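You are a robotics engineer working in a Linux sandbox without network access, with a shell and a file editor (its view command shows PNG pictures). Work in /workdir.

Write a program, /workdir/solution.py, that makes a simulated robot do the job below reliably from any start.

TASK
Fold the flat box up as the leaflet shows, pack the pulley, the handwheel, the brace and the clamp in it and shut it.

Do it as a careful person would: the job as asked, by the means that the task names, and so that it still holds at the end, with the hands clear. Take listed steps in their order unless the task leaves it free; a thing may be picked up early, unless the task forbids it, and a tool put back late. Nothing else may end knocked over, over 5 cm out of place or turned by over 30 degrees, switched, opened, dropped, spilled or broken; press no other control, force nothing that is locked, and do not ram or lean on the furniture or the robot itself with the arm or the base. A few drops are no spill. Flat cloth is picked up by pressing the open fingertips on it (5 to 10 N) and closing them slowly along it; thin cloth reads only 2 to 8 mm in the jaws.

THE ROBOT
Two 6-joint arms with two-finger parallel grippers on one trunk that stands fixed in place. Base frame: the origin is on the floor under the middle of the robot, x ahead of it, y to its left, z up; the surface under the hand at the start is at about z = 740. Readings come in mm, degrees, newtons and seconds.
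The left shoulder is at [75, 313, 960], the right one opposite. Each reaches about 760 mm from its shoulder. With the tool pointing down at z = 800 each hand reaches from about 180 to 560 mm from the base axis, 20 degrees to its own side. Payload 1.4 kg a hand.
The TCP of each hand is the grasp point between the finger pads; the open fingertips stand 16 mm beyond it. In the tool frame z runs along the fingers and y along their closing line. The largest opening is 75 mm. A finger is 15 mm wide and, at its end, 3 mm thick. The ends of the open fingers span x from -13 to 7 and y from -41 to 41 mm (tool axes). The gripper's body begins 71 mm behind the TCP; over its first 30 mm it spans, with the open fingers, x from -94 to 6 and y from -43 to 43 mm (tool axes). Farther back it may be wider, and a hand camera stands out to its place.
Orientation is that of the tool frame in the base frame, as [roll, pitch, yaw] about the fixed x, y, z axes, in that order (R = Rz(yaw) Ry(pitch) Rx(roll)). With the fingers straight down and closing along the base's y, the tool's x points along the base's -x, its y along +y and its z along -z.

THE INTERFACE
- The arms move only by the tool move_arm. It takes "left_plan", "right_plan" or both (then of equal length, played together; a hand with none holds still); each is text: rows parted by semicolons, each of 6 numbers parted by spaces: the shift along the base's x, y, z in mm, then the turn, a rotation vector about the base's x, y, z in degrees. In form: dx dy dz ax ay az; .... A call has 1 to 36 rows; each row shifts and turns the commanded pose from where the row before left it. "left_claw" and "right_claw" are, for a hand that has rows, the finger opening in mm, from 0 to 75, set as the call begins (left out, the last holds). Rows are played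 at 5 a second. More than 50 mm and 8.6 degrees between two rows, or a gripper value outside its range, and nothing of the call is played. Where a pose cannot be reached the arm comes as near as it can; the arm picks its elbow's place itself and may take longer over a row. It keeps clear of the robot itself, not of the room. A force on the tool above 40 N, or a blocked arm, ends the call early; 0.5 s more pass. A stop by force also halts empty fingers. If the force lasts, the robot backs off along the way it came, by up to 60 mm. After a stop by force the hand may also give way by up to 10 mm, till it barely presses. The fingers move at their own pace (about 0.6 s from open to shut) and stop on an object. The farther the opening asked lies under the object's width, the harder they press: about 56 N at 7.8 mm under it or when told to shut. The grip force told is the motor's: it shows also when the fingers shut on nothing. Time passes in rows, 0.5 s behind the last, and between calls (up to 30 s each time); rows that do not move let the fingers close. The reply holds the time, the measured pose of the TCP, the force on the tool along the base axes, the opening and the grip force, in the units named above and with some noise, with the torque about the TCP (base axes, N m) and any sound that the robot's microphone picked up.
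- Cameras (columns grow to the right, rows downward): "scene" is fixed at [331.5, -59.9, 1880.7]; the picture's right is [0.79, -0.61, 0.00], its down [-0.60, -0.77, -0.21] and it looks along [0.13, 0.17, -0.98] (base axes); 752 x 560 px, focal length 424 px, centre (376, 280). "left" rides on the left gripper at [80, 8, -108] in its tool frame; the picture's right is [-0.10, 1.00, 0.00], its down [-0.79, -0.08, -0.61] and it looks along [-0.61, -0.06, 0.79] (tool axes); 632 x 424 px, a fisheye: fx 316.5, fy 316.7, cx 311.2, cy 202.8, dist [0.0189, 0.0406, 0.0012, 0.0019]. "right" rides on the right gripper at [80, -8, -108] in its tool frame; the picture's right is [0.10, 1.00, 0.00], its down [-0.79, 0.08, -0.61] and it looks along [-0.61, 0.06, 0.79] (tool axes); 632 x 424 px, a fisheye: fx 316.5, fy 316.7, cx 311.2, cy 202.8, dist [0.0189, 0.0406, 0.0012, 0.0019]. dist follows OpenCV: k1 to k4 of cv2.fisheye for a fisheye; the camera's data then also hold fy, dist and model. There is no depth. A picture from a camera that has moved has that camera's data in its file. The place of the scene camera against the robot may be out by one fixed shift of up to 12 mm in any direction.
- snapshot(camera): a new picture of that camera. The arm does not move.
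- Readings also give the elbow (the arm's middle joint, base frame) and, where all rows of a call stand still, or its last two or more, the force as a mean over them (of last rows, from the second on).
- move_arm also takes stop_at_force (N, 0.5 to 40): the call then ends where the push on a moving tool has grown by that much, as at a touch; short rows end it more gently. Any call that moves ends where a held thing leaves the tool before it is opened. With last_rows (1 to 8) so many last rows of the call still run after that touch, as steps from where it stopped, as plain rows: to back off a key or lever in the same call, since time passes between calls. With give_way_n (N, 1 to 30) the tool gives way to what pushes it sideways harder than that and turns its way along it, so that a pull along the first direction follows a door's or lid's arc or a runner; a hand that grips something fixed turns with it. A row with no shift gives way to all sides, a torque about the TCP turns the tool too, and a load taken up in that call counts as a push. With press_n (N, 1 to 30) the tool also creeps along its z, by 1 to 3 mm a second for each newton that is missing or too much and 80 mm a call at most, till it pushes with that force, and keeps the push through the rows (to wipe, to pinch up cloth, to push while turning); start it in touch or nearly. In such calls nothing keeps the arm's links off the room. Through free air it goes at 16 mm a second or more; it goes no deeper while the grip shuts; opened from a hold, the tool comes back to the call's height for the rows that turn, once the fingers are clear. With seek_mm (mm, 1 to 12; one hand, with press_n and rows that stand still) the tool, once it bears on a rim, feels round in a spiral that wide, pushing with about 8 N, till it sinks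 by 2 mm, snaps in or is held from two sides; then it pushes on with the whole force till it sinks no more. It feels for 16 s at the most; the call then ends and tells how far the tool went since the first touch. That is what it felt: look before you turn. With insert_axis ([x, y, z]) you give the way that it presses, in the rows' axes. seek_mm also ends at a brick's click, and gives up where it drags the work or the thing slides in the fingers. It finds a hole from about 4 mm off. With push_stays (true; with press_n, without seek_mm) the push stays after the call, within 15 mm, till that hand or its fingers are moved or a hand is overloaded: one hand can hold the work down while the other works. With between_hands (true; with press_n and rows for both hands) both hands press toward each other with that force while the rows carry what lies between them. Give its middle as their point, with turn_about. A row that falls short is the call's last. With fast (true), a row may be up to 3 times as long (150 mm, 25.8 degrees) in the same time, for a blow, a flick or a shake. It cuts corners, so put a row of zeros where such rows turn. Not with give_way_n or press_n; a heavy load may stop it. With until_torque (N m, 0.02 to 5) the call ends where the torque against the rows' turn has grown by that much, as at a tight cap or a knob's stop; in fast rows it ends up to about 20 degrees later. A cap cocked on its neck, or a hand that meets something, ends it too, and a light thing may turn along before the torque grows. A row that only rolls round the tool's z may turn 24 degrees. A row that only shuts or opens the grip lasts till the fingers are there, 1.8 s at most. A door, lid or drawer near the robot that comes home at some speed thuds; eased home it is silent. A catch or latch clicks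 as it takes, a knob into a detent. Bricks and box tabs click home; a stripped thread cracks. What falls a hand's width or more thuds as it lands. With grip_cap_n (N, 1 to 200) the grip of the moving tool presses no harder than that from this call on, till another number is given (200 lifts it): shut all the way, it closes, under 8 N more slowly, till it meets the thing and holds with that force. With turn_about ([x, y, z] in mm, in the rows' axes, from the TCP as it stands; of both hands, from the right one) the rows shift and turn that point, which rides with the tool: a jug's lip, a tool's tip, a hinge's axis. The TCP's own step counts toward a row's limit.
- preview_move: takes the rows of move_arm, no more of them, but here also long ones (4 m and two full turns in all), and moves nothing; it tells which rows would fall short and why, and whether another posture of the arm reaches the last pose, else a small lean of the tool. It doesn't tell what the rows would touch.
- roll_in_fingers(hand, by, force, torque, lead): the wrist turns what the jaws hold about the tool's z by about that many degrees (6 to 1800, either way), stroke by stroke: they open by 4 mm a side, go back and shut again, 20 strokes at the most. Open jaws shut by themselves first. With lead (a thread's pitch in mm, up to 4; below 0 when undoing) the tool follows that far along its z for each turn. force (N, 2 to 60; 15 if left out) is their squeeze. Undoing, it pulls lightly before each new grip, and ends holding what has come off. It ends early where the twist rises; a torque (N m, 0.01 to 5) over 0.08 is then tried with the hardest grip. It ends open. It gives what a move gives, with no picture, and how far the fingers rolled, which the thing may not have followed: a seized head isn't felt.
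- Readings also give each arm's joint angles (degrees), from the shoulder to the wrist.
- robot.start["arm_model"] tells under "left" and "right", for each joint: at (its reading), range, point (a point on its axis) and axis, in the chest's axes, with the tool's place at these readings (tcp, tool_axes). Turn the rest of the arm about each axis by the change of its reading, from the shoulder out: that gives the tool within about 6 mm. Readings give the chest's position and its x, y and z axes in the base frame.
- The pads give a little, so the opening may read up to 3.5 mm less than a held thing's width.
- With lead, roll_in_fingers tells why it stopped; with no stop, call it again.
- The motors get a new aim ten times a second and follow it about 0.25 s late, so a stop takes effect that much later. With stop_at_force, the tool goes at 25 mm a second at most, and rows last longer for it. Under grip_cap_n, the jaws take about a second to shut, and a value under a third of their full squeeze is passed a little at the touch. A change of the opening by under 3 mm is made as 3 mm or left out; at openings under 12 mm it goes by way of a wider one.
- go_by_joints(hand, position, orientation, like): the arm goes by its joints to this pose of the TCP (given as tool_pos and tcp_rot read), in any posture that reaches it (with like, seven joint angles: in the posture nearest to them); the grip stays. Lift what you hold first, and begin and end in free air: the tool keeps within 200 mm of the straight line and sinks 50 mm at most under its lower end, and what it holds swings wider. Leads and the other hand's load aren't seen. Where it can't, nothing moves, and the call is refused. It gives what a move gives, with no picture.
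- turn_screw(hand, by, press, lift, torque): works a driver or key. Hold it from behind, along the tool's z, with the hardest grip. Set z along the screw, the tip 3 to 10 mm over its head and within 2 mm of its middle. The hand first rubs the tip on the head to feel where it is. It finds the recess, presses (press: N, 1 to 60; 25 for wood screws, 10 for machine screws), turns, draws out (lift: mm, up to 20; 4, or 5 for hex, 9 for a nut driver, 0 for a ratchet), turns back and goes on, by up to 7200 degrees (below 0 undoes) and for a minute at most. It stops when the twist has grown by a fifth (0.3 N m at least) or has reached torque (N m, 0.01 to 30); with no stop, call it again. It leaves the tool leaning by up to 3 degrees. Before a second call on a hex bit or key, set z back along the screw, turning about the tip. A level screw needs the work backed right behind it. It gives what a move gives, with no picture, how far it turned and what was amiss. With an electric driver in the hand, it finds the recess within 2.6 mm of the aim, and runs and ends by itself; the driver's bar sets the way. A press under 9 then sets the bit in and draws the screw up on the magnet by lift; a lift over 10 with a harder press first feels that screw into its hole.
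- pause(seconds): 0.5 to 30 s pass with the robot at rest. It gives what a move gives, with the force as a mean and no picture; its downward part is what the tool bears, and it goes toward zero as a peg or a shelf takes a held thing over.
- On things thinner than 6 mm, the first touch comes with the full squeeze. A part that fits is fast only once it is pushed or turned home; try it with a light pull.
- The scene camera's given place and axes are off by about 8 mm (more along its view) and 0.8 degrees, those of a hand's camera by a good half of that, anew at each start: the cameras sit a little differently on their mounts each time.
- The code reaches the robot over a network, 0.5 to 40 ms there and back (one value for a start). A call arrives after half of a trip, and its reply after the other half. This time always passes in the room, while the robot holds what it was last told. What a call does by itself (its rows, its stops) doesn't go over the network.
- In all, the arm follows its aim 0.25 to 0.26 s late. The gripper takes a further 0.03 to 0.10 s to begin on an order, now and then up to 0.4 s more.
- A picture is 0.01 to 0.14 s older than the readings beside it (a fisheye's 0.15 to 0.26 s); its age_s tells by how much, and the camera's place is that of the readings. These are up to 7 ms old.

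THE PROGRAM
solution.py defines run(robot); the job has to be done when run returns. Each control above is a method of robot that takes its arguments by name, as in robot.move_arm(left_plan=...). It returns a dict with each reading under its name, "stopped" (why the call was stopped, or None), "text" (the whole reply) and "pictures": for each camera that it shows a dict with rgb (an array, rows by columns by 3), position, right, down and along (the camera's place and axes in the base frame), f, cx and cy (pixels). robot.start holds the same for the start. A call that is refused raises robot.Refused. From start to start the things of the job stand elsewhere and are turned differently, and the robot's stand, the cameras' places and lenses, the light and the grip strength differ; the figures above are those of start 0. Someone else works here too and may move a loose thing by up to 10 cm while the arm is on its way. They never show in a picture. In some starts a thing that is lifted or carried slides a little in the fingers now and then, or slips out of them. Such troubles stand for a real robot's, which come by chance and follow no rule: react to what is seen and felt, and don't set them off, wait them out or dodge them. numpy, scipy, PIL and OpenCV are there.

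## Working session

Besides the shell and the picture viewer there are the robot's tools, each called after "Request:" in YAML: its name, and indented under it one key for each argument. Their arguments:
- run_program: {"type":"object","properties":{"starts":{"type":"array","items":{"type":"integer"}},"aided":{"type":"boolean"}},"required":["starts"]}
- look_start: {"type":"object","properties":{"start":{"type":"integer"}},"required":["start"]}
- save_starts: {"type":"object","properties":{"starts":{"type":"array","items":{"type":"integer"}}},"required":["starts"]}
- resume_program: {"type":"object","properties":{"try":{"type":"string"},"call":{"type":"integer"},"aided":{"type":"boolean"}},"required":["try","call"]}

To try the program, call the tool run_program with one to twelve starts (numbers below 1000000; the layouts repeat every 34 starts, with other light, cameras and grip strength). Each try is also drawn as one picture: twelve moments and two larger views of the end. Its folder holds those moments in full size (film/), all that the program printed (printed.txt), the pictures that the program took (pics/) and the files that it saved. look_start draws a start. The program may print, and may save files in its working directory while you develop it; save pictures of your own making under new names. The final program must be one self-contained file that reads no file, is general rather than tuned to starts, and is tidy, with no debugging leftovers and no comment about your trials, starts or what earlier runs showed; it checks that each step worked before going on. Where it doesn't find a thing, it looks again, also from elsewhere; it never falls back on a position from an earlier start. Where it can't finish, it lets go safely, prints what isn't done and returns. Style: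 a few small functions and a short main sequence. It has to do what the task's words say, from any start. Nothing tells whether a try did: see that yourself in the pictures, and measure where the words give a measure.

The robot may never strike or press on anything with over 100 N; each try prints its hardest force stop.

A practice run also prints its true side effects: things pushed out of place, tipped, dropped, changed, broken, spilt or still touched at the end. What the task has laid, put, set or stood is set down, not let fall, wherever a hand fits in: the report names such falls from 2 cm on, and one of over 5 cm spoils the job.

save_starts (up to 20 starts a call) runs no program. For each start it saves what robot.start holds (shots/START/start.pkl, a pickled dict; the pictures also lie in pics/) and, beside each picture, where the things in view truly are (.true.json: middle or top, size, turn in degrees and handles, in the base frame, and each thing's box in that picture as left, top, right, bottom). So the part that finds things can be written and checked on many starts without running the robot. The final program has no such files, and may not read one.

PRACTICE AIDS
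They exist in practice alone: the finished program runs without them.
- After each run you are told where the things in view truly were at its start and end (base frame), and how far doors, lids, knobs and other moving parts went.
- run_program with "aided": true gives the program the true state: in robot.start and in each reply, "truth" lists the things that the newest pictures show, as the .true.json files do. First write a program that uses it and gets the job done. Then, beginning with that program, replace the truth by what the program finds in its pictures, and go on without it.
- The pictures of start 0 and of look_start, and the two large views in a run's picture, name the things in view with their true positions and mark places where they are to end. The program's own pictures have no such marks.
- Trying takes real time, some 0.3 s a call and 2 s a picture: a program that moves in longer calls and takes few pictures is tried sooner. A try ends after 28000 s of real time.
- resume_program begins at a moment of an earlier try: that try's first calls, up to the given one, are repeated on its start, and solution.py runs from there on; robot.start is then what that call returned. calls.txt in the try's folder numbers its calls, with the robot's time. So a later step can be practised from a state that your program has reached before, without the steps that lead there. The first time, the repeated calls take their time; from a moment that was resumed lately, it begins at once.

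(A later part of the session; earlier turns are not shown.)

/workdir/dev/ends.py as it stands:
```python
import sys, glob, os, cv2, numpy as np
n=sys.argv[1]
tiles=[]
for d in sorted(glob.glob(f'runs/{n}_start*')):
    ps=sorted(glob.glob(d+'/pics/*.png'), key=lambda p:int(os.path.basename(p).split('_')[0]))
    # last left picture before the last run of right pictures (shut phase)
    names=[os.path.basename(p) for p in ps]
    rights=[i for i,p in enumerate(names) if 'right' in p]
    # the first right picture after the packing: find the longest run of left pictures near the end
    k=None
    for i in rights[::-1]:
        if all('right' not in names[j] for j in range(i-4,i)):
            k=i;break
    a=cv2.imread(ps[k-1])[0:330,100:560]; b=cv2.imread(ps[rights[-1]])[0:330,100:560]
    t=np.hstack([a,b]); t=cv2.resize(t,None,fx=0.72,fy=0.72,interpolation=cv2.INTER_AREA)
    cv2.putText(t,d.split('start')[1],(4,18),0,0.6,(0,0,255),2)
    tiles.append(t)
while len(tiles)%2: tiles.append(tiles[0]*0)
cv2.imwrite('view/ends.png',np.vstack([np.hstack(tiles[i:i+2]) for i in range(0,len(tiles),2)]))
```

View /workdir/view/ends.png

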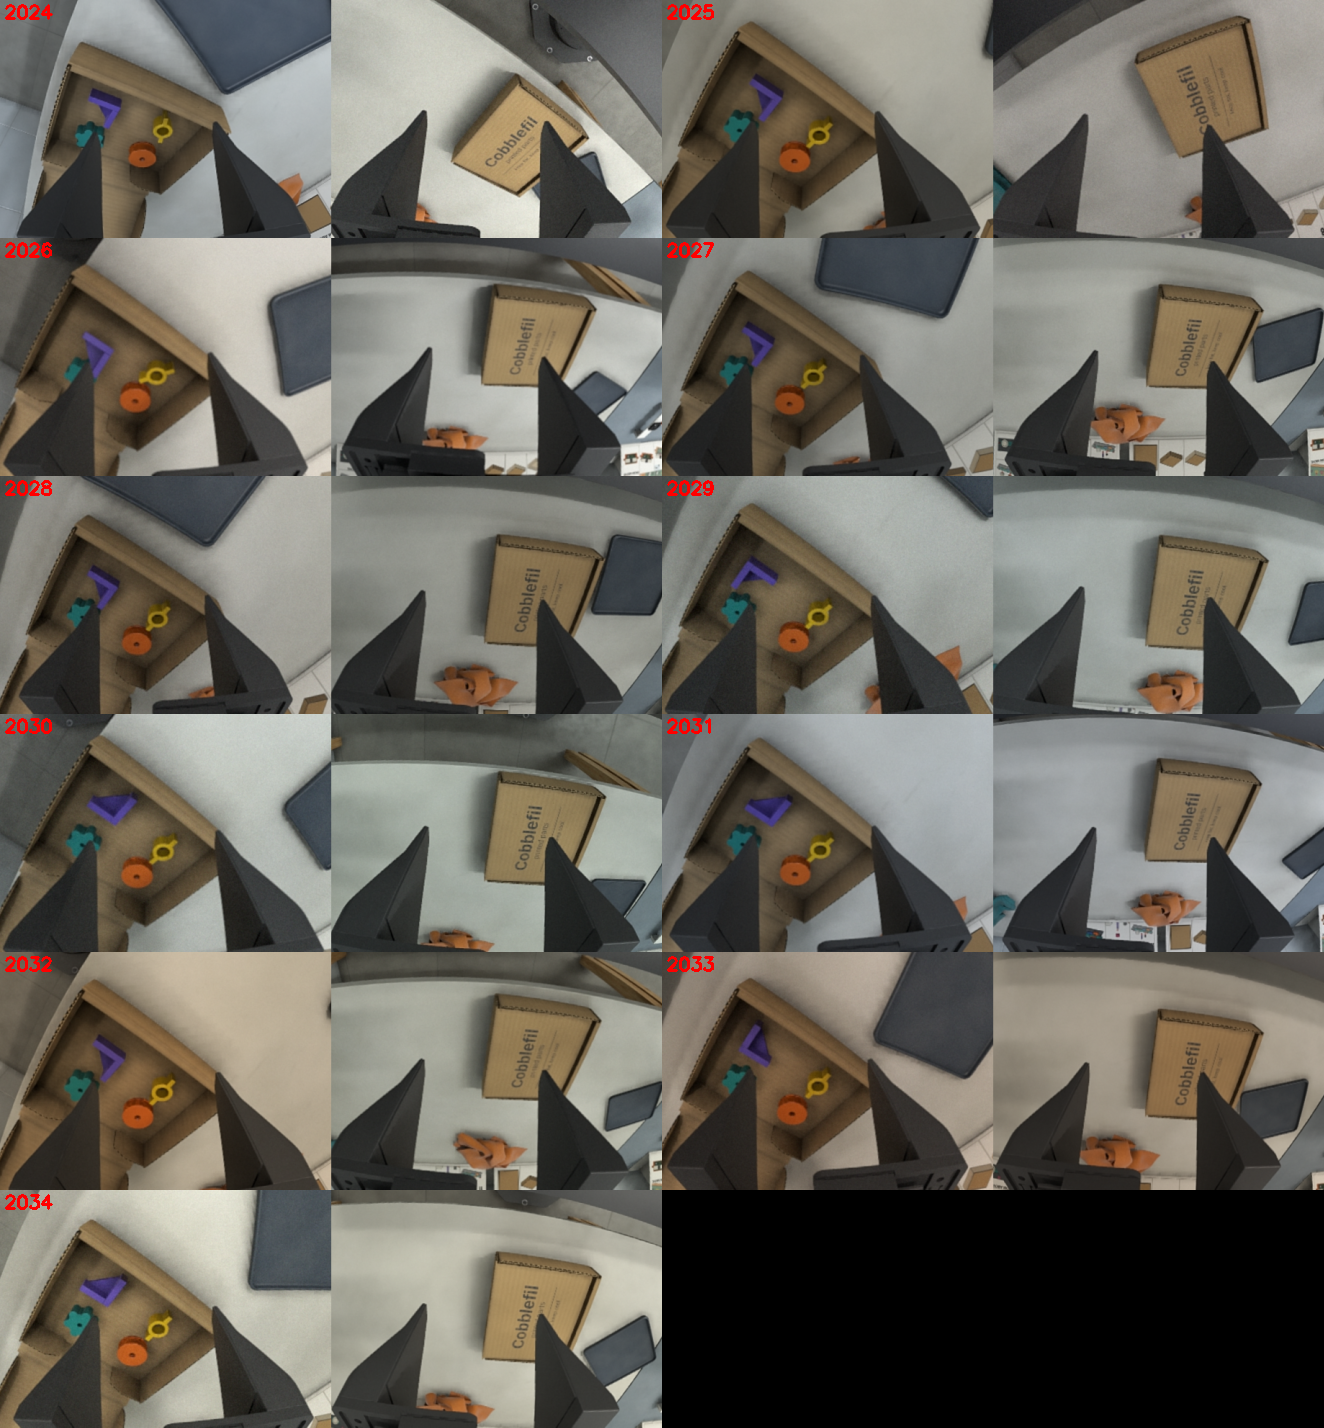

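Request:
run_program:
  starts: [2035,2036,2037,2038,2039,2040,2041,2042,2043,2044,2045]

```text
start 2035: the program ran to its end; ended at 1531 s after 644 calls; force stops 0; side effects: none; picture: runs/136_start2035/film.png
truly, at the start (base frame, mm): flat box middle [499.0, -370.0, 742.0], turned -5.0 degrees; pulley middle [408.0, 158.0, 753.0], turned 152.0 degrees; flat box inside top [499.0, -368.0, 744.0], turned -5.0 degrees; handwheel middle [339.0, 195.0, 753.0], turned 162.0 degrees; brace middle [372.0, 89.0, 753.0], turned 144.0 degrees; clamp middle [303.0, 126.0, 753.0], turned 177.0 degrees; flat box left back ear middle [389.0, -251.0, 742.0], turned to -0.0 degrees (shut 90.0, open 0.0); flat box left lid wing middle [409.0, -146.0, 742.0], turned to 0.0 degrees (shut 90.0, open 0.0); flat box left side middle [379.0, -359.0, 742.0], turned to 0.0 degrees (shut 90.0, open 0.0); flat box lid middle [519.0, -160.0, 742.0], turned to -0.0 degrees (shut 90.0, open 0.0); flat box back wall middle [509.0, -262.0, 743.0], turned to -0.2 degrees (shut 90.0, open 0.0); flat box lid flap middle [528.0, -62.0, 742.0], turned to -0.0 degrees (shut 90.0, open 0.0); flat box left front ear middle [368.0, -468.0, 742.0], turned to 0.1 degrees (shut 90.0, open 0.0); flat box right lid wing middle [629.0, -167.0, 743.0], turned to -0.0 degrees (shut 90.0, open 0.0); flat box right back ear middle [629.0, -274.0, 743.0], turned to 0.1 degrees (shut 90.0, open 0.0); fan carrier middle [586.0, 439.0, 764.0], turned 0.0 degrees
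truly, at the end (base frame, mm): flat box middle [357.0, -83.0, 741.0], turned 178.0 degrees; pulley middle [399.0, -114.0, 752.0], turned 87.0 degrees; flat box inside top [357.0, -85.0, 743.0], turned 178.0 degrees; handwheel middle [319.0, -113.0, 752.0], turned 88.0 degrees; brace middle [314.0, -52.0, 752.0], turned 88.0 degrees; clamp middle [403.0, -61.0, 752.0], turned 88.0 degrees; fan carrier middle [586.0, 439.0, 764.0], turned 0.0 degrees; flat box right back ear middle [285.0, -162.0, 766.0], turned to 89.5 degrees (shut 90.0, open 0.0); flat box back wall middle [355.0, -168.0, 766.0], turned to 87.5 degrees (shut 90.0, open 0.0); folded teal t-shirt middle [411.0, -841.0, 771.0], turned -89.0 degrees; folded teal t-shirt middle [419.0, -837.0, 750.0], turned -91.0 degrees; order tray middle [355.0, 142.0, 745.0], turned 152.0 degrees
truly, parts that move: flat box left back ear turns from 90 (shut) to 0 (open) degrees: -0 at the start, -3.6 to 152.8 on the way, 89.4 at the end; flat box left lid wing turns from 90 (shut) to 0 (open) degrees: 0 at the start, 0 to 152.9 on the way, 90.7 at the end; flat box left side turns from 90 (shut) to 0 (open) degrees: 0 at the start, 0 to 136.3 on the way, 89.6 at the end; flat box lid turns from 90 (shut) to 0 (open) degrees: -0 at the start, -0.6 to 94.9 on the way, 94.9 at the end; flat box back wall turns from 90 (shut) to 0 (open) degrees: -0.2 at the start, -1 to 90.5 on the way, 87.5 at the end; flat box lid flap turns from 90 (shut) to 0 (open) degrees: -0 at the start, -14.4 to 122.1 on the way, 84.8 at the end; flat box left front ear turns from 90 (shut) to 0 (open) degrees: 0.1 at the start, -3.6 to 145.2 on the way, 89.6 at the end; flat box right lid wing turns from 90 (shut) to 0 (open) degrees: -0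 at the start, -0 to 151.4 on the way, 89.9 at the end

start 2036: the program ran to its end; ended at 1208 s after 514 calls; force stops 0; side effects: none; picture: runs/136_start2036/film.png
truly, at the start (base frame, mm): flat box middle [486.0, -251.0, 742.0], turned -177.0 degrees; pulley middle [490.0, 118.0, 753.0], turned 40.0 degrees; flat box inside top [486.0, -253.0, 744.0], turned -177.0 degrees; handwheel middle [550.0, 168.0, 753.0], turned 50.0 degrees; brace middle [440.0, 177.0, 753.0], turned 32.0 degrees; clamp middle [500.0, 228.0, 753.0], turned 65.0 degrees; flat box right front ear middle [360.0, -148.0, 742.0], turned to -0.0 degrees (shut 90.0, open 0.0); flat box right side middle [365.0, -258.0, 742.0], turned to 0.0 degrees (shut 90.0, open 0.0); flat box front wall middle [480.0, -143.0, 742.0], turned to -0.0 degrees (shut 90.0, open 0.0); flat box wall top middle [478.0, -116.0, 742.0], turned to -0.0 degrees (shut 90.0, open 0.0); flat box inner wall middle [477.0, -89.0, 742.0], turned to -0.0 degrees (shut 90.0, open 0.0); flat box right back ear middle [372.0, -366.0, 742.0], turned to 0.0 degrees (shut 90.0, open 0.0); fan carrier middle [586.0, 489.0, 764.0], turned 0.0 degrees; flat box back wall middle [492.0, -360.0, 742.0], turned to -0.0 degrees (shut 90.0, open 0.0); flat box left front ear middle [600.0, -135.0, 743.0], turned to -0.0 degrees (shut 90.0, open 0.0); flat box right lid wing middle [387.0, -472.0, 742.0], turned to 0.0 degrees (shut 90.0, open 0.0)
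truly, at the end (base frame, mm): flat box middle [359.0, -76.0, 741.0], turned 179.0 degrees; pulley middle [401.0, -106.0, 752.0], turned -24.0 degrees; flat box inside top [359.0, -78.0, 743.0], turned 179.0 degrees; handwheel middle [317.0, -104.0, 752.0], turned -30.0 degrees; brace middle [317.0, -40.0, 752.0], turned -3.0 degrees; clamp middle [404.0, -51.0, 752.0], turned -92.0 degrees; fan carrier middle [586.0, 489.0, 764.0], turned 0.0 degrees; folded teal t-shirt middle [411.0, -791.0, 771.0], turned -89.0 degrees; folded teal t-shirt middle [419.0, -787.0, 750.0], turned -91.0 degrees; flat box right back ear middle [288.0, -156.0, 766.0], turned to 89.9 degrees (shut 90.0, open 0.0); flat box back wall middle [357.0, -162.0, 766.0], turned to 87.5 degrees (shut 90.0, open 0.0); order tray middle [495.0, 173.0, 745.0], turned 40.0 degrees
truly, parts that move: flat box right front ear turns from 90 (shut) to 0 (open) degrees: -0 at the start, -4.1 to 145.7 on the way, 89.6 at the end; flat box right side turns from 90 (shut) to 0 (open) degrees: 0 at the start, 0 to 136.5 on the way, 89.7 at the end; flat box front wall turns from 90 (shut) to 0 (open) degrees: -0 at the start, -0 to 90.7 on the way, 89.4 at the end; flat box wall top turns from 90 (shut) to 0 (open) degrees: -0 at the start, -0.2 to 96.8 on the way, 90.4 at the end; flat box inner wall turns from 90 (shut) to 0 (open) degrees: -0 at the start, -0 to 108.2 on the way, 88.8 at the end; flat box right back ear turns from 90 (shut) to 0 (open) degrees: 0 at the start, -4.1 to 153.6 on the way, 89.9 at the end; flat box back wall turns from 90 (shut) to 0 (open) degrees: -0 at the start, -1.4 to 90.5 on the way, 87.5 at the end; flat box left front ear turns from 90 (shut) to 0 (open) degrees: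 -0 at the start, -3 to 145.4 on the way, 89.6 at the end
calibrate left: the box is not as expected

start 2037: the program ran to its end; ended at 1189 s after 506 calls; force stops 0; side effects: none; picture: runs/136_start2037/film.png
truly, at the start (base frame, mm): flat box middle [379.0, -100.0, 741.0], turned 162.0 degrees; pulley middle [329.0, 195.0, 753.0], turned -9.0 degrees; flat box inside top [378.0, -102.0, 743.0], turned 162.0 degrees; handwheel middle [406.0, 182.0, 753.0], turned 1.0 degrees; brace middle [341.0, 272.0, 753.0], turned -17.0 degrees; clamp middle [418.0, 259.0, 753.0], turned 16.0 degrees; flat box right side middle [264.0, -64.0, 741.0], turned to 0.0 degrees (shut 90.0, open 0.0); order tray middle [373.0, 227.0, 745.0], turned -9.0 degrees; flat box right front ear middle [297.0, 41.0, 741.0], turned to -0.0 degrees (shut 90.0, open 0.0); flat box right back ear middle [231.0, -166.0, 741.0], turned to 0.0 degrees (shut 90.0, open 0.0); flat box front wall middle [411.0, 3.0, 741.0], turned to -0.0 degrees (shut 90.0, open 0.0); flat box wall top middle [419.0, 29.0, 741.0], turned to -0.0 degrees (shut 90.0, open 0.0); flat box back wall middle [346.0, -203.0, 741.0], turned to -0.0 degrees (shut 90.0, open 0.0); flat box inner wall middle [428.0, 55.0, 741.0], turned to 0.0 degrees (shut 90.0, open 0.0); flat box right lid wing middle [209.0, -271.0, 741.0], turned to 0.0 degrees (shut 90.0, open 0.0); flat box left side middle [494.0, -136.0, 741.0], turned to 0.0 degrees (shut 90.0, open 0.0)
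truly, at the end (base frame, mm): flat box middle [363.0, -83.0, 741.0], turned 178.0 degrees; pulley middle [405.0, -114.0, 752.0], turned -73.0 degrees; flat box inside top [363.0, -85.0, 743.0], turned 178.0 degrees; handwheel middle [322.0, -112.0, 752.0], turned -94.0 degrees; brace middle [320.0, -65.0, 752.0], turned -92.0 degrees; clamp middle [407.0, -58.0, 752.0], turned -93.0 degrees; folded teal t-shirt middle [411.0, -691.0, 771.0], turned -89.0 degrees; folded teal t-shirt middle [420.0, -687.0, 750.0], turned -91.0 degrees; order tray middle [374.0, 232.0, 745.0], turned -9.0 degrees; flat box right back ear middle [291.0, -162.0, 766.0], turned to 89.6 degrees (shut 90.0, open 0.0); fan carrier middle [586.0, 589.0, 764.0], turned 0.0 degrees; flat box back wall middle [361.0, -168.0, 766.0], turned to 87.5 degrees (shut 90.0, open 0.0)
truly, parts that move: flat box right side turns from 90 (shut) to 0 (open) degrees: 0 at the start, 0 to 135 on the way, 89.6 at the end; flat box right front ear turns from 90 (shut) to 0 (open) degrees: -0 at the start, -1.5 to 145.3 on the way, 89.6 at the end; flat box right back ear turns from 90 (shut) to 0 (open) degrees: 0 at the start, -1.5 to 153.6 on the way, 89.6 at the end; flat box front wall turns from 90 (shut) to 0 (open) degrees: -0 at the start, -0.5 to 90.7 on the way, 89.4 at the end; flat box wall top turns from 90 (shut) to 0 (open) degrees: -0 at the start, -0.2 to 96.6 on the way, 87.8 at the end; flat box back wall turns from 90 (shut) to 0 (open) degrees: -0 at the start, -0.4 to 90.5 on the way, 87.5 at the end; flat box inner wall turns from 90 (shut) to 0 (open) degrees: 0 at the start, 0 to 110.6 on the way, 91.3 at the end; flat box right lid wing turns from 90 (shut) to 0 (open) degrees: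 0 at the start, -0.3 to 151.2 on the way, 89.6 at the end

start 2038: the program ran to its end; ended at 1308 s after 551 calls; force stops 0; side effects: none; picture: runs/136_start2038/film.png
truly, at the start (base frame, mm): flat box middle [429.0, -92.0, 741.0], turned -71.0 degrees; pulley middle [426.0, 138.0, 753.0], turned 51.0 degrees; flat box inside top [431.0, -91.0, 743.0], turned -71.0 degrees; handwheel middle [475.0, 199.0, 753.0], turned 61.0 degrees; brace middle [365.0, 187.0, 753.0], turned 43.0 degrees; clamp middle [414.0, 248.0, 753.0], turned 76.0 degrees; flat box left front ear middle [287.0, -13.0, 742.0], turned to 0.0 degrees (shut 90.0, open 0.0); flat box wall top middle [301.0, -135.0, 741.0], turned to 0.0 degrees (shut 90.0, open 0.0); flat box inner wall middle [275.0, -144.0, 741.0], turned to 0.0 degrees (shut 90.0, open 0.0); flat box front wall middle [327.0, -126.0, 742.0], turned to -0.0 degrees (shut 90.0, open 0.0); flat box left side middle [391.0, 23.0, 742.0], turned to 0.0 degrees (shut 90.0, open 0.0); order tray middle [420.0, 193.0, 745.0], turned 51.0 degrees; flat box right front ear middle [364.0, -241.0, 742.0], turned to -0.0 degrees (shut 90.0, open 0.0); flat box left back ear middle [493.0, 57.0, 741.0], turned to 0.0 degrees (shut 90.0, open 0.0); flat box right side middle [468.0, -206.0, 742.0], turned to 0.0 degrees (shut 90.0, open 0.0); flat box back wall middle [532.0, -57.0, 742.0], turned to 0.3 degrees (shut 90.0, open 0.0)
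truly, at the end (base frame, mm): flat box middle [359.0, -80.0, 741.0], turned 179.0 degrees; pulley middle [402.0, -111.0, 752.0], turned -13.0 degrees; flat box inside top [359.0, -82.0, 743.0], turned 179.0 degrees; handwheel middle [318.0, -111.0, 752.0], turned -31.0 degrees; brace middle [316.0, -45.0, 752.0], turned -3.0 degrees; clamp middle [402.0, -60.0, 752.0], turned -94.0 degrees; folded teal t-shirt middle [461.0, -741.0, 771.0], turned -89.0 degrees; folded teal t-shirt middle [470.0, -737.0, 750.0], turned -91.0 degrees; flat box right back ear middle [288.0, -160.0, 766.0], turned to 89.8 degrees (shut 90.0, open 0.0); order tray middle [420.0, 193.0, 745.0], turned 51.0 degrees; flat box back wall middle [357.0, -165.0, 766.0], turned to 87.5 degrees (shut 90.0, open 0.0); fan carrier middle [636.0, 539.0, 764.0], turned 0.0 degrees
truly, parts that move: flat box left front ear turns from 90 (shut) to 0 (open) degrees: 0 at the start, -0.8 to 145.8 on the way, 89.6 at the end; flat box wall top turns from 90 (shut) to 0 (open) degrees: 0 at the start, -0.2 to 96.5 on the way, 90.4 at the end; flat box inner wall turns from 90 (shut) to 0 (open) degrees: 0 at the start, 0 to 107.7 on the way, 88.8 at the end; flat box front wall turns from 90 (shut) to 0 (open) degrees: -0 at the start, -1.8 to 90.7 on the way, 89.4 at the end; flat box left side turns from 90 (shut) to 0 (open) degrees: 0 at the start, -0.1 to 134.6 on the way, 89.6 at the end; flat box right front ear turns from 90 (shut) to 0 (open) degrees: -0 at the start, -5.7 to 145.4 on the way, 89.6 at the end; flat box left back ear turns from 90 (shut) to 0 (open) degrees: 0 at the start, -0.8 to 153.4 on the way, 89.8 at the end; flat box right side turns from 90 (shut) to 0 (open) degrees: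 0 at the start, 0 to 137.3 on the way, 89.7 at the end

start 2039: the program ran to its end; ended at 1318 s after 553 calls; force stops 0; side effects: none; picture: runs/136_start2039/film.png
truly, at the start (base frame, mm): flat box middle [465.0, -278.0, 743.0], turned -173.0 degrees; pulley middle [322.0, 182.0, 753.0], turned -167.0 degrees; flat box inside top [465.0, -280.0, 744.0], turned -173.0 degrees; handwheel middle [246.0, 164.0, 753.0], turned -157.0 degrees; brace middle [340.0, 106.0, 753.0], turned -175.0 degrees; clamp middle [264.0, 88.0, 753.0], turned -142.0 degrees; order tray middle [293.0, 135.0, 745.0], turned -167.0 degrees; flat box right front ear middle [331.0, -185.0, 742.0], turned to -0.0 degrees (shut 90.0, open 0.0); flat box wall top middle [447.0, -144.0, 742.0], turned to -0.0 degrees (shut 90.0, open 0.0); flat box inner wall middle [444.0, -117.0, 742.0], turned to -0.0 degrees (shut 90.0, open 0.0); flat box right side middle [345.0, -294.0, 742.0], turned to 0.0 degrees (shut 90.0, open 0.0); flat box front wall middle [451.0, -171.0, 743.0], turned to -0.0 degrees (shut 90.0, open 0.0); flat box right back ear middle [359.0, -400.0, 742.0], turned to -0.0 degrees (shut 90.0, open 0.0); flat box left front ear middle [570.0, -154.0, 744.0], turned to -0.0 degrees (shut 90.0, open 0.0); flat box back wall middle [478.0, -386.0, 742.0], turned to -0.1 degrees (shut 90.0, open 0.0); flat box left side middle [584.0, -263.0, 744.0], turned to 0.6 degrees (shut 90.0, open 0.0)
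truly, at the end (base frame, mm): flat box middle [366.0, -150.0, 741.0], turned 178.0 degrees; pulley middle [411.0, -182.0, 752.0], turned 147.0 degrees; flat box inside top [366.0, -151.0, 743.0], turned 178.0 degrees; brace middle [323.0, -128.0, 752.0], turned 177.0 degrees; clamp middle [413.0, -128.0, 752.0], turned -71.0 degrees; flat box right back ear middle [294.0, -228.0, 766.0], turned to 89.4 degrees (shut 90.0, open 0.0); flat box back wall middle [363.0, -235.0, 766.0], turned to 87.5 degrees (shut 90.0, open 0.0); fan carrier middle [536.0, 489.0, 764.0], turned 0.0 degrees; folded teal t-shirt middle [361.0, -791.0, 771.0], turned -89.0 degrees; folded teal t-shirt middle [369.0, -787.0, 750.0], turned -91.0 degrees; flat box right lid wing middle [274.0, -152.0, 768.0], turned to 90.1 degrees (shut 90.0, open 0.0); flat box lid middle [366.0, -157.0, 786.0], turned to 94.9 degrees (shut 90.0, open 0.0); flat box right side middle [269.0, -147.0, 766.0], turned to 89.6 degrees (shut 90.0, open 0.0); order tray middle [293.0, 135.0, 745.0], turned -167.0 degrees; flat box left side middle [463.0, -153.0, 766.0], turned to 89.6 degrees (shut 90.0, open 0.0)
truly, parts that move: flat box right front ear turns from 90 (shut) to 0 (open) degrees: -0 at the start, -23.2 to 145.8 on the way, 89.6 at the end; flat box wall top turns from 90 (shut) to 0 (open) degrees: -0 at the start, -0.3 to 97.1 on the way, 90.7 at the end; flat box inner wall turns from 90 (shut) to 0 (open) degrees: -0 at the start, -0 to 111.7 on the way, 88.5 at the end; flat box right side turns from 90 (shut) to 0 (open) degrees: 0 at the start, 0 to 145.1 on the way, 89.6 at the end; flat box front wall turns from 90 (shut) to 0 (open) degrees: -0 at the start, -2.4 to 90.7 on the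 way, 89.4 at the end; flat box right back ear turns from 90 (shut) to 0 (open) degrees: -0 at the start, -23.2 to 153.5 on the way, 89.4 at the end; flat box left front ear turns from 90 (shut) to 0 (open) degrees: -0 at the start, -1.6 to 145.3 on the way, 89.6 at the end; flat box back wall turns from 90 (shut) to 0 (open) degrees: -0.1 at the start, -0.7 to 90.5 on the way, 87.5 at the end

start 2040: the program ran to its end; ended at 1206 s after 520 calls; force stops 0; side effects: none; picture: runs/136_start2040/film.png
truly, at the start (base frame, mm): flat box middle [519.0, -166.0, 741.0], turned 138.0 degrees; pulley middle [596.0, 177.0, 753.0], turned 166.0 degrees; flat box inside top [518.0, -167.0, 743.0], turned 138.0 degrees; handwheel middle [520.0, 195.0, 753.0], turned 176.0 degrees; brace middle [578.0, 101.0, 753.0], turned 158.0 degrees; clamp middle [502.0, 119.0, 753.0], turned -169.0 degrees; flat box right back ear middle [358.0, -164.0, 741.0], turned to 0.0 degrees (shut 90.0, open 0.0); flat box right lid wing middle [293.0, -250.0, 741.0], turned to 0.0 degrees (shut 90.0, open 0.0); flat box right side middle [430.0, -84.0, 741.0], turned to 0.0 degrees (shut 90.0, open 0.0); flat box back wall middle [446.0, -246.0, 741.0], turned to -0.0 degrees (shut 90.0, open 0.0); flat box lid middle [377.0, -322.0, 741.0], turned to 0.0 degrees (shut 90.0, open 0.0); flat box right front ear middle [504.0, -3.0, 741.0], turned to -0.0 degrees (shut 90.0, open 0.0); flat box lid flap middle [310.0, -394.0, 741.0], turned to 0.0 degrees (shut 90.0, open 0.0); flat box front wall middle [592.0, -86.0, 741.0], turned to -0.0 degrees (shut 90.0, open 0.0); flat box wall top middle [611.0, -65.0, 741.0], turned to 0.0 degrees (shut 90.0, open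 0.0); flat box left back ear middle [536.0, -326.0, 741.0], turned to 0.0 degrees (shut 90.0, open 0.0)
truly, at the end (base frame, mm): flat box middle [356.0, -77.0, 741.0], turned 180.0 degrees; pulley middle [397.0, -107.0, 752.0], turned 87.0 degrees; flat box inside top [356.0, -79.0, 743.0], turned 180.0 degrees; handwheel middle [314.0, -113.0, 752.0], turned 91.0 degrees; brace middle [312.0, -46.0, 752.0], turned 89.0 degrees; clamp middle [398.0, -55.0, 752.0], turned 89.0 degrees; flat box right back ear middle [286.0, -158.0, 766.0], turned to 89.5 degrees (shut 90.0, open 0.0); flat box back wall middle [356.0, -163.0, 766.0], turned to 87.5 degrees (shut 90.0, open 0.0); folded teal t-shirt middle [461.0, -791.0, 771.0], turned -89.0 degrees; folded teal t-shirt middle [470.0, -787.0, 750.0], turned -91.0 degrees; fan carrier middle [636.0, 489.0, 764.0], turned 0.0 degrees
truly, parts that move: flat box right back ear turns from 90 (shut) to 0 (open) degrees: 0 at the start, -4.4 to 153.8 on the way, 89.5 at the end; flat box right lid wing turns from 90 (shut) to 0 (open) degrees: 0 at the start, -0.5 to 151 on the way, 89.8 at the end; flat box right side turns from 90 (shut) to 0 (open) degrees: 0 at the start, 0 to 136.6 on the way, 89.6 at the end; flat box back wall turns from 90 (shut) to 0 (open) degrees: -0 at the start, -0.4 to 90.5 on the way, 87.5 at the end; flat box lid turns from 90 (shut) to 0 (open) degrees: 0 at the start, -0.6 to 94.9 on the way, 94.9 at the end; flat box right front ear turns from 90 (shut) to 0 (open) degrees: -0 at the start, -4.4 to 145.1 on the way, 89.6 at the end; flat box lid flap turns from 90 (shut) to 0 (open) degrees: 0 at the start, -14.8 to 122.4 on the way, 84.8 at the end; flat box front wall turns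 from 90 (shut) to 0 (open) degrees: -0 at the start, -0.7 to 90.7 on the way, 89.4 at the end

start 2041: the program ran to its end; ended at 1239 s after 516 calls; force stops 0; side effects: none; picture: runs/136_start2041/film.png
truly, at the start (base frame, mm): flat box middle [436.0, -255.0, 741.0], turned -149.0 degrees; pulley middle [416.0, 106.0, 753.0], turned -110.0 degrees; flat box inside top [437.0, -256.0, 743.0], turned -149.0 degrees; handwheel middle [389.0, 33.0, 753.0], turned -100.0 degrees; brace middle [489.0, 79.0, 753.0], turned -118.0 degrees; clamp middle [462.0, 6.0, 753.0], turned -85.0 degrees; flat box front wall middle [381.0, -162.0, 741.0], turned to -0.0 degrees (shut 90.0, open 0.0); flat box wall top middle [367.0, -138.0, 741.0], turned to -0.0 degrees (shut 90.0, open 0.0); flat box inner wall middle [353.0, -115.0, 741.0], turned to 0.0 degrees (shut 90.0, open 0.0); flat box right front ear middle [276.0, -222.0, 741.0], turned to -0.0 degrees (shut 90.0, open 0.0); flat box right side middle [333.0, -317.0, 741.0], turned to 0.0 degrees (shut 90.0, open 0.0); flat box left front ear middle [483.0, -99.0, 741.0], turned to -0.0 degrees (shut 90.0, open 0.0); flat box left side middle [540.0, -193.0, 741.0], turned to 0.0 degrees (shut 90.0, open 0.0); flat box back wall middle [492.0, -348.0, 741.0], turned to -0.0 degrees (shut 90.0, open 0.0); flat box right back ear middle [388.0, -409.0, 741.0], turned to 0.0 degrees (shut 90.0, open 0.0); order tray middle [439.0, 56.0, 745.0], turned -110.0 degrees
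truly, at the end (base frame, mm): flat box middle [363.0, -147.0, 741.0], turned 180.0 degrees; pulley middle [409.0, -183.0, 752.0], turned -153.0 degrees; flat box inside top [363.0, -149.0, 743.0], turned 180.0 degrees; handwheel middle [323.0, -183.0, 752.0], turned -151.0 degrees; brace middle [320.0, -131.0, 752.0], turned 180.0 degrees; clamp middle [407.0, -122.0, 752.0], turned -73.0 degrees; flat box right back ear middle [293.0, -228.0, 766.0], turned to 89.5 degrees (shut 90.0, open 0.0); flat box back wall middle [363.0, -232.0, 766.0], turned to 87.5 degrees (shut 90.0, open 0.0); flat box right lid wing middle [271.0, -152.0, 768.0], turned to 90.0 degrees (shut 90.0, open 0.0); flat box right side middle [267.0, -147.0, 766.0], turned to 89.6 degrees (shut 90.0, open 0.0); flat box lid middle [363.0, -154.0, 786.0], turned to 94.9 degrees (shut 90.0, open 0.0); fan carrier middle [636.0, 439.0, 764.0], turned 0.0 degrees; flat box left lid wing middle [455.0, -152.0, 768.0], turned to 90.6 degrees (shut 90.0, open 0.0); folded teal t-shirt middle [461.0, -841.0, 771.0], turned -89.0 degrees; flat box left side middle [460.0, -148.0, 766.0], turned to 89.6 degrees (shut 90.0, open 0.0); folded teal t-shirt middle [469.0, -837.0, 750.0], turned -91.0 degrees
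truly, parts that move: flat box front wall turns from 90 (shut) to 0 (open) degrees: -0 at the start, -0.2 to 90.7 on the way, 89.4 at the end; flat box wall top turns from 90 (shut) to 0 (open) degrees: -0 at the start, -0.2 to 97.1 on the way, 90.7 at the end; flat box inner wall turns from 90 (shut) to 0 (open) degrees: 0 at the start, 0 to 111.6 on the way, 88.4 at the end; flat box right front ear turns from 90 (shut) to 0 (open) degrees: -0 at the start, -3.5 to 145.2 on the way, 89.6 at the end; flat box right side turns from 90 (shut) to 0 (open) degrees: 0 at the start, 0 to 136.2 on the way, 89.6 at the end; flat box left front ear turns from 90 (shut) to 0 (open) degrees: -0 at the start, -3.4 to 145.1 on the way, 89.6 at the end; flat box left side turns from 90 (shut) to 0 (open) degrees: 0 at the start, 0 to 136.2 on the way, 89.6 at the end; flat box back wall turns from 90 (shut) to 0 (open) degrees: -0 at the start, -1.2 to 90.5 on the way, 87.5 at the end

start 2042: the program ran to its end; ended at 1200 s after 508 calls; force stops 0; side effects: none; picture: runs/136_start2042/film.png
truly, at the start (base frame, mm): flat box middle [381.0, -256.0, 741.0], turned -140.0 degrees; pulley middle [374.0, 225.0, 753.0], turned 180.0 degrees; flat box inside top [382.0, -257.0, 743.0], turned -140.0 degrees; handwheel middle [296.0, 225.0, 753.0], turned -170.0 degrees; brace middle [374.0, 147.0, 753.0], turned 172.0 degrees; clamp middle [296.0, 147.0, 753.0], turned -155.0 degrees; order tray middle [335.0, 186.0, 745.0], turned 180.0 degrees; flat box wall top middle [293.0, -152.0, 741.0], turned to -0.0 degrees (shut 90.0, open 0.0); flat box inner wall middle [276.0, -131.0, 741.0], turned to -0.0 degrees (shut 90.0, open 0.0); flat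 box front wall middle [311.0, -173.0, 741.0], turned to -0.0 degrees (shut 90.0, open 0.0); flat box left front ear middle [402.0, -94.0, 741.0], turned to -0.0 degrees (shut 90.0, open 0.0); flat box right front ear middle [218.0, -249.0, 741.0], turned to -0.0 degrees (shut 90.0, open 0.0); flat box left side middle [473.0, -178.0, 741.0], turned to 0.0 degrees (shut 90.0, open 0.0); flat box right side middle [288.0, -333.0, 741.0], turned to 0.0 degrees (shut 90.0, open 0.0); flat box back wall middle [450.0, -339.0, 741.0], turned to -0.0 degrees (shut 90.0, open 0.0); flat box left back ear middle [542.0, -261.0, 741.0], turned to 0.0 degrees (shut 90.0, open 0.0)
truly, at the end (base frame, mm): flat box middle [365.0, -72.0, 741.0], turned -180.0 degrees; pulley middle [406.0, -103.0, 752.0], turned 102.0 degrees; flat box inside top [365.0, -74.0, 743.0], turned -180.0 degrees; handwheel middle [325.0, -106.0, 752.0], turned 151.0 degrees; brace middle [324.0, -33.0, 752.0], turned 90.0 degrees; clamp middle [409.0, -46.0, 752.0], turned 91.0 degrees; fan carrier middle [536.0, 489.0, 764.0], turned 0.0 degrees; folded teal t-shirt middle [361.0, -791.0, 771.0], turned -89.0 degrees; folded teal t-shirt middle [370.0, -787.0, 750.0], turned -91.0 degrees; flat box right back ear middle [295.0, -153.0, 766.0], turned to 89.5 degrees (shut 90.0, open 0.0); order tray middle [335.0, 186.0, 745.0], turned 180.0 degrees; flat box back wall middle [365.0, -158.0, 766.0], turned to 87.5 degrees (shut 90.0, open 0.0); flat box right lid wing middle [273.0, -77.0, 768.0], turned to 89.8 degrees (shut 90.0, open 0.0)
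truly, parts that move: flat box wall top turns from 90 (shut) to 0 (open) degrees: -0 at the start, -0.3 to 97.3 on the way, 90.3 at the end; flat box inner wall turns from 90 (shut) to 0 (open) degrees: -0 at the start, -0 to 113.3 on the way, 88.9 at the end; flat box front wall turns from 90 (shut) to 0 (open) degrees: -0 at the start, -0.1 to 90.7 on the way, 89.4 at the end; flat box left front ear turns from 90 (shut) to 0 (open) degrees: -0 at the start, -4.4 to 145.6 on the way, 89.6 at the end; flat box right front ear turns from 90 (shut) to 0 (open) degrees: -0 at the start, -1.3 to 145.5 on the way, 89.6 at the end; flat box left side turns from 90 (shut) to 0 (open) degrees: 0 at the start, 0 to 136.6 on the way, 89.7 at the end; flat box right side turns from 90 (shut) to 0 (open) degrees: 0 at the start, 0 to 134.9 on the way, 89.7 at the end; flat box back wall turns from 90 (shut) to 0 (open) degrees: -0 at the start, -1.3 to 90.5 on the way, 87.5 at the end

start 2043: the program ran to its end; ended at 1219 s after 520 calls; force stops 0; side effects: none; picture: runs/136_start2043/film.png
truly, at the start (base frame, mm): flat box middle [305.0, -141.0, 741.0], turned 159.0 degrees; pulley middle [373.0, 259.0, 753.0], turned 163.0 degrees; flat box inside top [304.0, -143.0, 743.0], turned 159.0 degrees; handwheel middle [298.0, 282.0, 753.0], turned 173.0 degrees; brace middle [350.0, 184.0, 753.0], turned 155.0 degrees; clamp middle [275.0, 207.0, 753.0], turned -172.0 degrees; order tray middle [324.0, 233.0, 745.0], turned 163.0 degrees; flat box right front ear middle [230.0, 4.0, 741.0], turned to -0.0 degrees (shut 90.0, open 0.0); flat box front wall middle [343.0, -40.0, 741.0], turned to -0.0 degrees (shut 90.0, open 0.0); flat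 box wall top middle [352.0, -14.0, 741.0], turned to -0.0 degrees (shut 90.0, open 0.0); flat box right side middle [192.0, -98.0, 741.0], turned to 0.0 degrees (shut 90.0, open 0.0); flat box inner wall middle [362.0, 11.0, 741.0], turned to -0.0 degrees (shut 90.0, open 0.0); flat box left front ear middle [456.0, -81.0, 741.0], turned to -0.0 degrees (shut 90.0, open 0.0); flat box right back ear middle [154.0, -199.0, 741.0], turned to 0.0 degrees (shut 90.0, open 0.0); flat box back wall middle [266.0, -242.0, 741.0], turned to -0.0 degrees (shut 90.0, open 0.0); flat box left side middle [417.0, -183.0, 741.0], turned to 0.0 degrees (shut 90.0, open 0.0)
truly, at the end (base frame, mm): flat box middle [356.0, -71.0, 741.0], turned 179.0 degrees; pulley middle [398.0, -101.0, 752.0], turned 84.0 degrees; flat box inside top [356.0, -73.0, 743.0], turned 179.0 degrees; handwheel middle [314.0, -101.0, 752.0], turned 30.0 degrees; brace middle [311.0, -36.0, 752.0], turned 91.0 degrees; clamp middle [400.0, -44.0, 752.0], turned 58.0 degrees; folded teal t-shirt middle [360.0, -646.0, 771.0], turned -90.0 degrees; folded teal t-shirt middle [368.0, -643.0, 750.0], turned -93.0 degrees; order tray middle [324.0, 233.0, 745.0], turned 163.0 degrees; fan carrier middle [536.0, 639.0, 764.0], turned 0.0 degrees; flat box right back ear middle [286.0, -151.0, 766.0], turned to 89.5 degrees (shut 90.0, open 0.0); flat box back wall middle [355.0, -156.0, 766.0], turned to 87.5 degrees (shut 90.0, open 0.0)
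truly, parts that move: flat box right front ear turns from 90 (shut) to 0 (open) degrees: -0 at the start, -24.5 to 145.9 on the way, 89.6 at the end; flat box front wall turns from 90 (shut) to 0 (open) degrees: -0 at the start, -3.4 to 90.7 on the way, 89.4 at the end; flat box wall top turns from 90 (shut) to 0 (open) degrees: -0 at the start, -0.3 to 96.8 on the way, 90 at the end; flat box right side turns from 90 (shut) to 0 (open) degrees: 0 at the start, 0 to 145.7 on the way, 89.7 at the end; flat box inner wall turns from 90 (shut) to 0 (open) degrees: -0 at the start, -0 to 110.9 on the way, 89.1 at the end; flat box left front ear turns from 90 (shut) to 0 (open) degrees: -0 at the start, -3.1 to 145.4 on the way, 89.6 at the end; flat box right back ear turns from 90 (shut) to 0 (open) degrees: 0 at the start, -24.5 to 152.9 on the way, 89.5 at the end; flat box back wall turns from 90 (shut) to 0 (open) degrees: -0 at the start, -0.9 to 90.5 on the way, 87.5 at the end

start 2044: the program ran to its end; ended at 1318 s after 564 calls; force stops 0; side effects: none; picture: runs/136_start2044/film.png
truly, at the start (base frame, mm): flat box middle [480.0, -304.0, 742.0], turned -19.0 degrees; pulley middle [301.0, 205.0, 753.0], turned -88.0 degrees; flat box inside top [481.0, -303.0, 744.0], turned -19.0 degrees; handwheel middle [303.0, 127.0, 753.0], turned -78.0 degrees; brace middle [379.0, 207.0, 753.0], turned -96.0 degrees; clamp middle [381.0, 129.0, 753.0], turned -63.0 degrees; order tray middle [341.0, 167.0, 745.0], turned -88.0 degrees; flat box left back ear middle [401.0, -163.0, 742.0], turned to -0.0 degrees (shut 90.0, open 0.0); flat box left lid wing middle [444.0, -66.0, 742.0], turned to 0.0 degrees (shut 90.0, open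 0.0); flat box left side middle [366.0, -265.0, 742.0], turned to 0.1 degrees (shut 90.0, open 0.0); flat box lid flap middle [580.0, -11.0, 742.0], turned to -0.0 degrees (shut 90.0, open 0.0); flat box back wall middle [515.0, -202.0, 742.0], turned to -0.1 degrees (shut 90.0, open 0.0); flat box left front ear middle [331.0, -370.0, 742.0], turned to 0.0 degrees (shut 90.0, open 0.0); flat box lid middle [548.0, -104.0, 742.0], turned to -0.0 degrees (shut 90.0, open 0.0); flat box front wall middle [445.0, -407.0, 742.0], turned to -0.0 degrees (shut 90.0, open 0.0); flat box wall top middle [436.0, -433.0, 742.0], turned to -0.0 degrees (shut 90.0, open 0.0)
truly, at the end (base frame, mm): flat box middle [367.0, -76.0, 741.0], turned 180.0 degrees; pulley middle [407.0, -107.0, 752.0], turned -138.0 degrees; flat box inside top [367.0, -78.0, 743.0], turned 180.0 degrees; handwheel middle [326.0, -108.0, 752.0], turned -150.0 degrees; brace middle [322.0, -59.0, 752.0], turned 180.0 degrees; clamp middle [408.0, -51.0, 752.0], turned -91.0 degrees; fan carrier middle [586.0, 489.0, 764.0], turned 0.0 degrees; folded teal t-shirt middle [411.0, -791.0, 771.0], turned -89.0 degrees; folded teal t-shirt middle [420.0, -787.0, 750.0], turned -91.0 degrees; flat box right back ear middle [297.0, -157.0, 766.0], turned to 89.6 degrees (shut 90.0, open 0.0); order tray middle [341.0, 167.0, 745.0], turned -88.0 degrees; flat box back wall middle [366.0, -162.0, 766.0], turned to 87.5 degrees (shut 90.0, open 0.0)
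truly, parts that move: flat box left back ear turns from 90 (shut) to 0 (open) degrees: -0 at the start, -3.6 to 152.7 on the way, 89.5 at the end; flat box left lid wing turns from 90 (shut) to 0 (open) degrees: 0 at the start, 0 to 152.9 on the way, 90.6 at the end; flat box left side turns from 90 (shut) to 0 (open) degrees: 0.1 at the start, -0.2 to 136.3 on the way, 89.6 at the end; flat box lid flap turns from 90 (shut) to 0 (open) degrees: -0 at the start, -14.3 to 118.6 on the way, 84.8 at the end; flat box back wall turns from 90 (shut) to 0 (open) degrees: -0.1 at the start, -0.8 to 90.5 on the way, 87.5 at the end; flat box left front ear turns from 90 (shut) to 0 (open) degrees: 0 at the start, -3.6 to 145.8 on the way, 89.6 at the end; flat box lid turns from 90 (shut) to 0 (open) degrees: -0 at the start, -0.6 to 94.9 on the way, 94.9 at the end; flat box front wall turns from 90 (shut) to 0 (open) degrees: -0 at the start, -0.6 to 90.7 on the way, 89.4 at the end

start 2045: the program ran to its end; ended at 1167 s after 499 calls; force stops 0; side effects: none; picture: runs/136_start2045/film.png
truly, at the start (base frame, mm): flat box middle [483.0, -30.0, 741.0], turned 174.0 degrees; pulley middle [395.0, 237.0, 753.0], turned 27.0 degrees; flat box inside top [483.0, -32.0, 743.0], turned 174.0 degrees; handwheel middle [465.0, 272.0, 753.0], turned 37.0 degrees; brace middle [360.0, 306.0, 753.0], turned 19.0 degrees; clamp middle [429.0, 342.0, 753.0], turned 52.0 degrees; order tray middle [412.0, 289.0, 745.0], turned 27.0 degrees; flat box right side middle [363.0, -16.0, 741.0], turned to 0.0 degrees (shut 90.0, open 0.0); flat box right back ear middle [351.0, -123.0, 741.0], turned to 0.0 degrees (shut 90.0, open 0.0); flat box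 right front ear middle [375.0, 93.0, 741.0], turned to -0.0 degrees (shut 90.0, open 0.0); flat box inner wall middle [501.0, 132.0, 741.0], turned to 0.0 degrees (shut 90.0, open 0.0); flat box wall top middle [498.0, 105.0, 741.0], turned to -0.0 degrees (shut 90.0, open 0.0); flat box right lid wing middle [349.0, -231.0, 741.0], turned to 0.0 degrees (shut 90.0, open 0.0); flat box back wall middle [471.0, -138.0, 741.0], turned to -0.0 degrees (shut 90.0, open 0.0); flat box front wall middle [495.0, 78.0, 741.0], turned to -0.0 degrees (shut 90.0, open 0.0); flat box lid middle [459.0, -240.0, 741.0], turned to 0.0 degrees (shut 90.0, open 0.0)
truly, at the end (base frame, mm): flat box middle [354.0, -85.0, 741.0], turned 179.0 degrees; pulley middle [394.0, -118.0, 752.0], turned -52.0 degrees; flat box inside top [354.0, -86.0, 743.0], turned 179.0 degrees; handwheel middle [311.0, -117.0, 752.0], turned -31.0 degrees; brace middle [307.0, -73.0, 752.0], turned -91.0 degrees; clamp middle [396.0, -64.0, 752.0], turned -95.0 degrees; folded teal t-shirt middle [462.0, -653.0, 771.0], turned -86.0 degrees; folded teal t-shirt middle [473.0, -646.0, 750.0], turned -88.0 degrees; order tray middle [412.0, 289.0, 745.0], turned 27.0 degrees; flat box right back ear middle [282.0, -164.0, 766.0], turned to 89.5 degrees (shut 90.0, open 0.0); flat box back wall middle [352.0, -170.0, 766.0], turned to 87.5 degrees (shut 90.0, open 0.0); fan carrier middle [636.0, 639.0, 764.0], turned 0.0 degrees
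truly, parts that move: flat box right side turns from 90 (shut) to 0 (open) degrees: 0 at the start, 0 to 144.7 on the way, 89.6 at the end; flat box right back ear turns from 90 (shut) to 0 (open) degrees: 0 at the start, -22.3 to 153.2 on the way, 89.5 at the end; flat box right front ear turns from 90 (shut) to 0 (open) degrees: -0 at the start, -22.3 to 145.4 on the way, 89.6 at the end; flat box inner wall turns from 90 (shut) to 0 (open) degrees: 0 at the start, 0 to 105.3 on the way, 89.2 at the end; flat box wall top turns from 90 (shut) to 0 (open) degrees: -0 at the start, -0.3 to 96.4 on the way, 89.9 at the end; flat box right lid wing turns from 90 (shut) to 0 (open) degrees: 0 at the start, -0.1 to 151.2 on the way, 89.9 at the end; flat box back wall turns from 90 (shut) to 0 (open) degrees: -0 at the start, -0.6 to 90.5 on the way, 87.5 at the end; flat box front wall turns from 90 (shut) to 0 (open) degrees: -0 at the start, -0.6 to 90.7 on the way, 89.4 at the end
```

```bash
cd /workdir && python3 dev/ends.py 136 && for d in runs/136_*; do echo $d $(cat $d/printed.txt | tr '\n' '|'); done; md5sum solution.py runs/136_start2039/solution.py runs/134_start2012/solution.py; python3 - <<'E'
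import cv2,glob,numpy as np
rows=[]
for s in ('136_start2039','136_start2035','136_start2045'):
    f=sorted(glob.glob(f'runs/{s}/film/*.png'))
    a,b=cv2.imread(f[0]),cv2.imread(f[-1])
    t=np.hstack([a,b]); t=cv2.resize(t,None,fx=0.8,fy=0.8,interpolation=cv2.INTER_AREA)
    cv2.putText(t,s,(4,18),0,0.6,(0,0,255),2); rows.append(t)
cv2.imwrite('view/firstlast.png',np.vstack(rows))
E
```

```text
runs/136_start2035
runs/136_start2036 calibrate left: the box is not as expected|
runs/136_start2037
runs/136_start2038
runs/136_start2039
runs/136_start2040
runs/136_start2041
runs/136_start2042
runs/136_start2043
runs/136_start2044
runs/136_start2045
998898869b5aed095e41a86c26b7a148  solution.py
998898869b5aed095e41a86c26b7a148  runs/136_start2039/solution.py
998898869b5aed095e41a86c26b7a148  runs/134_start2012/solution.py
```

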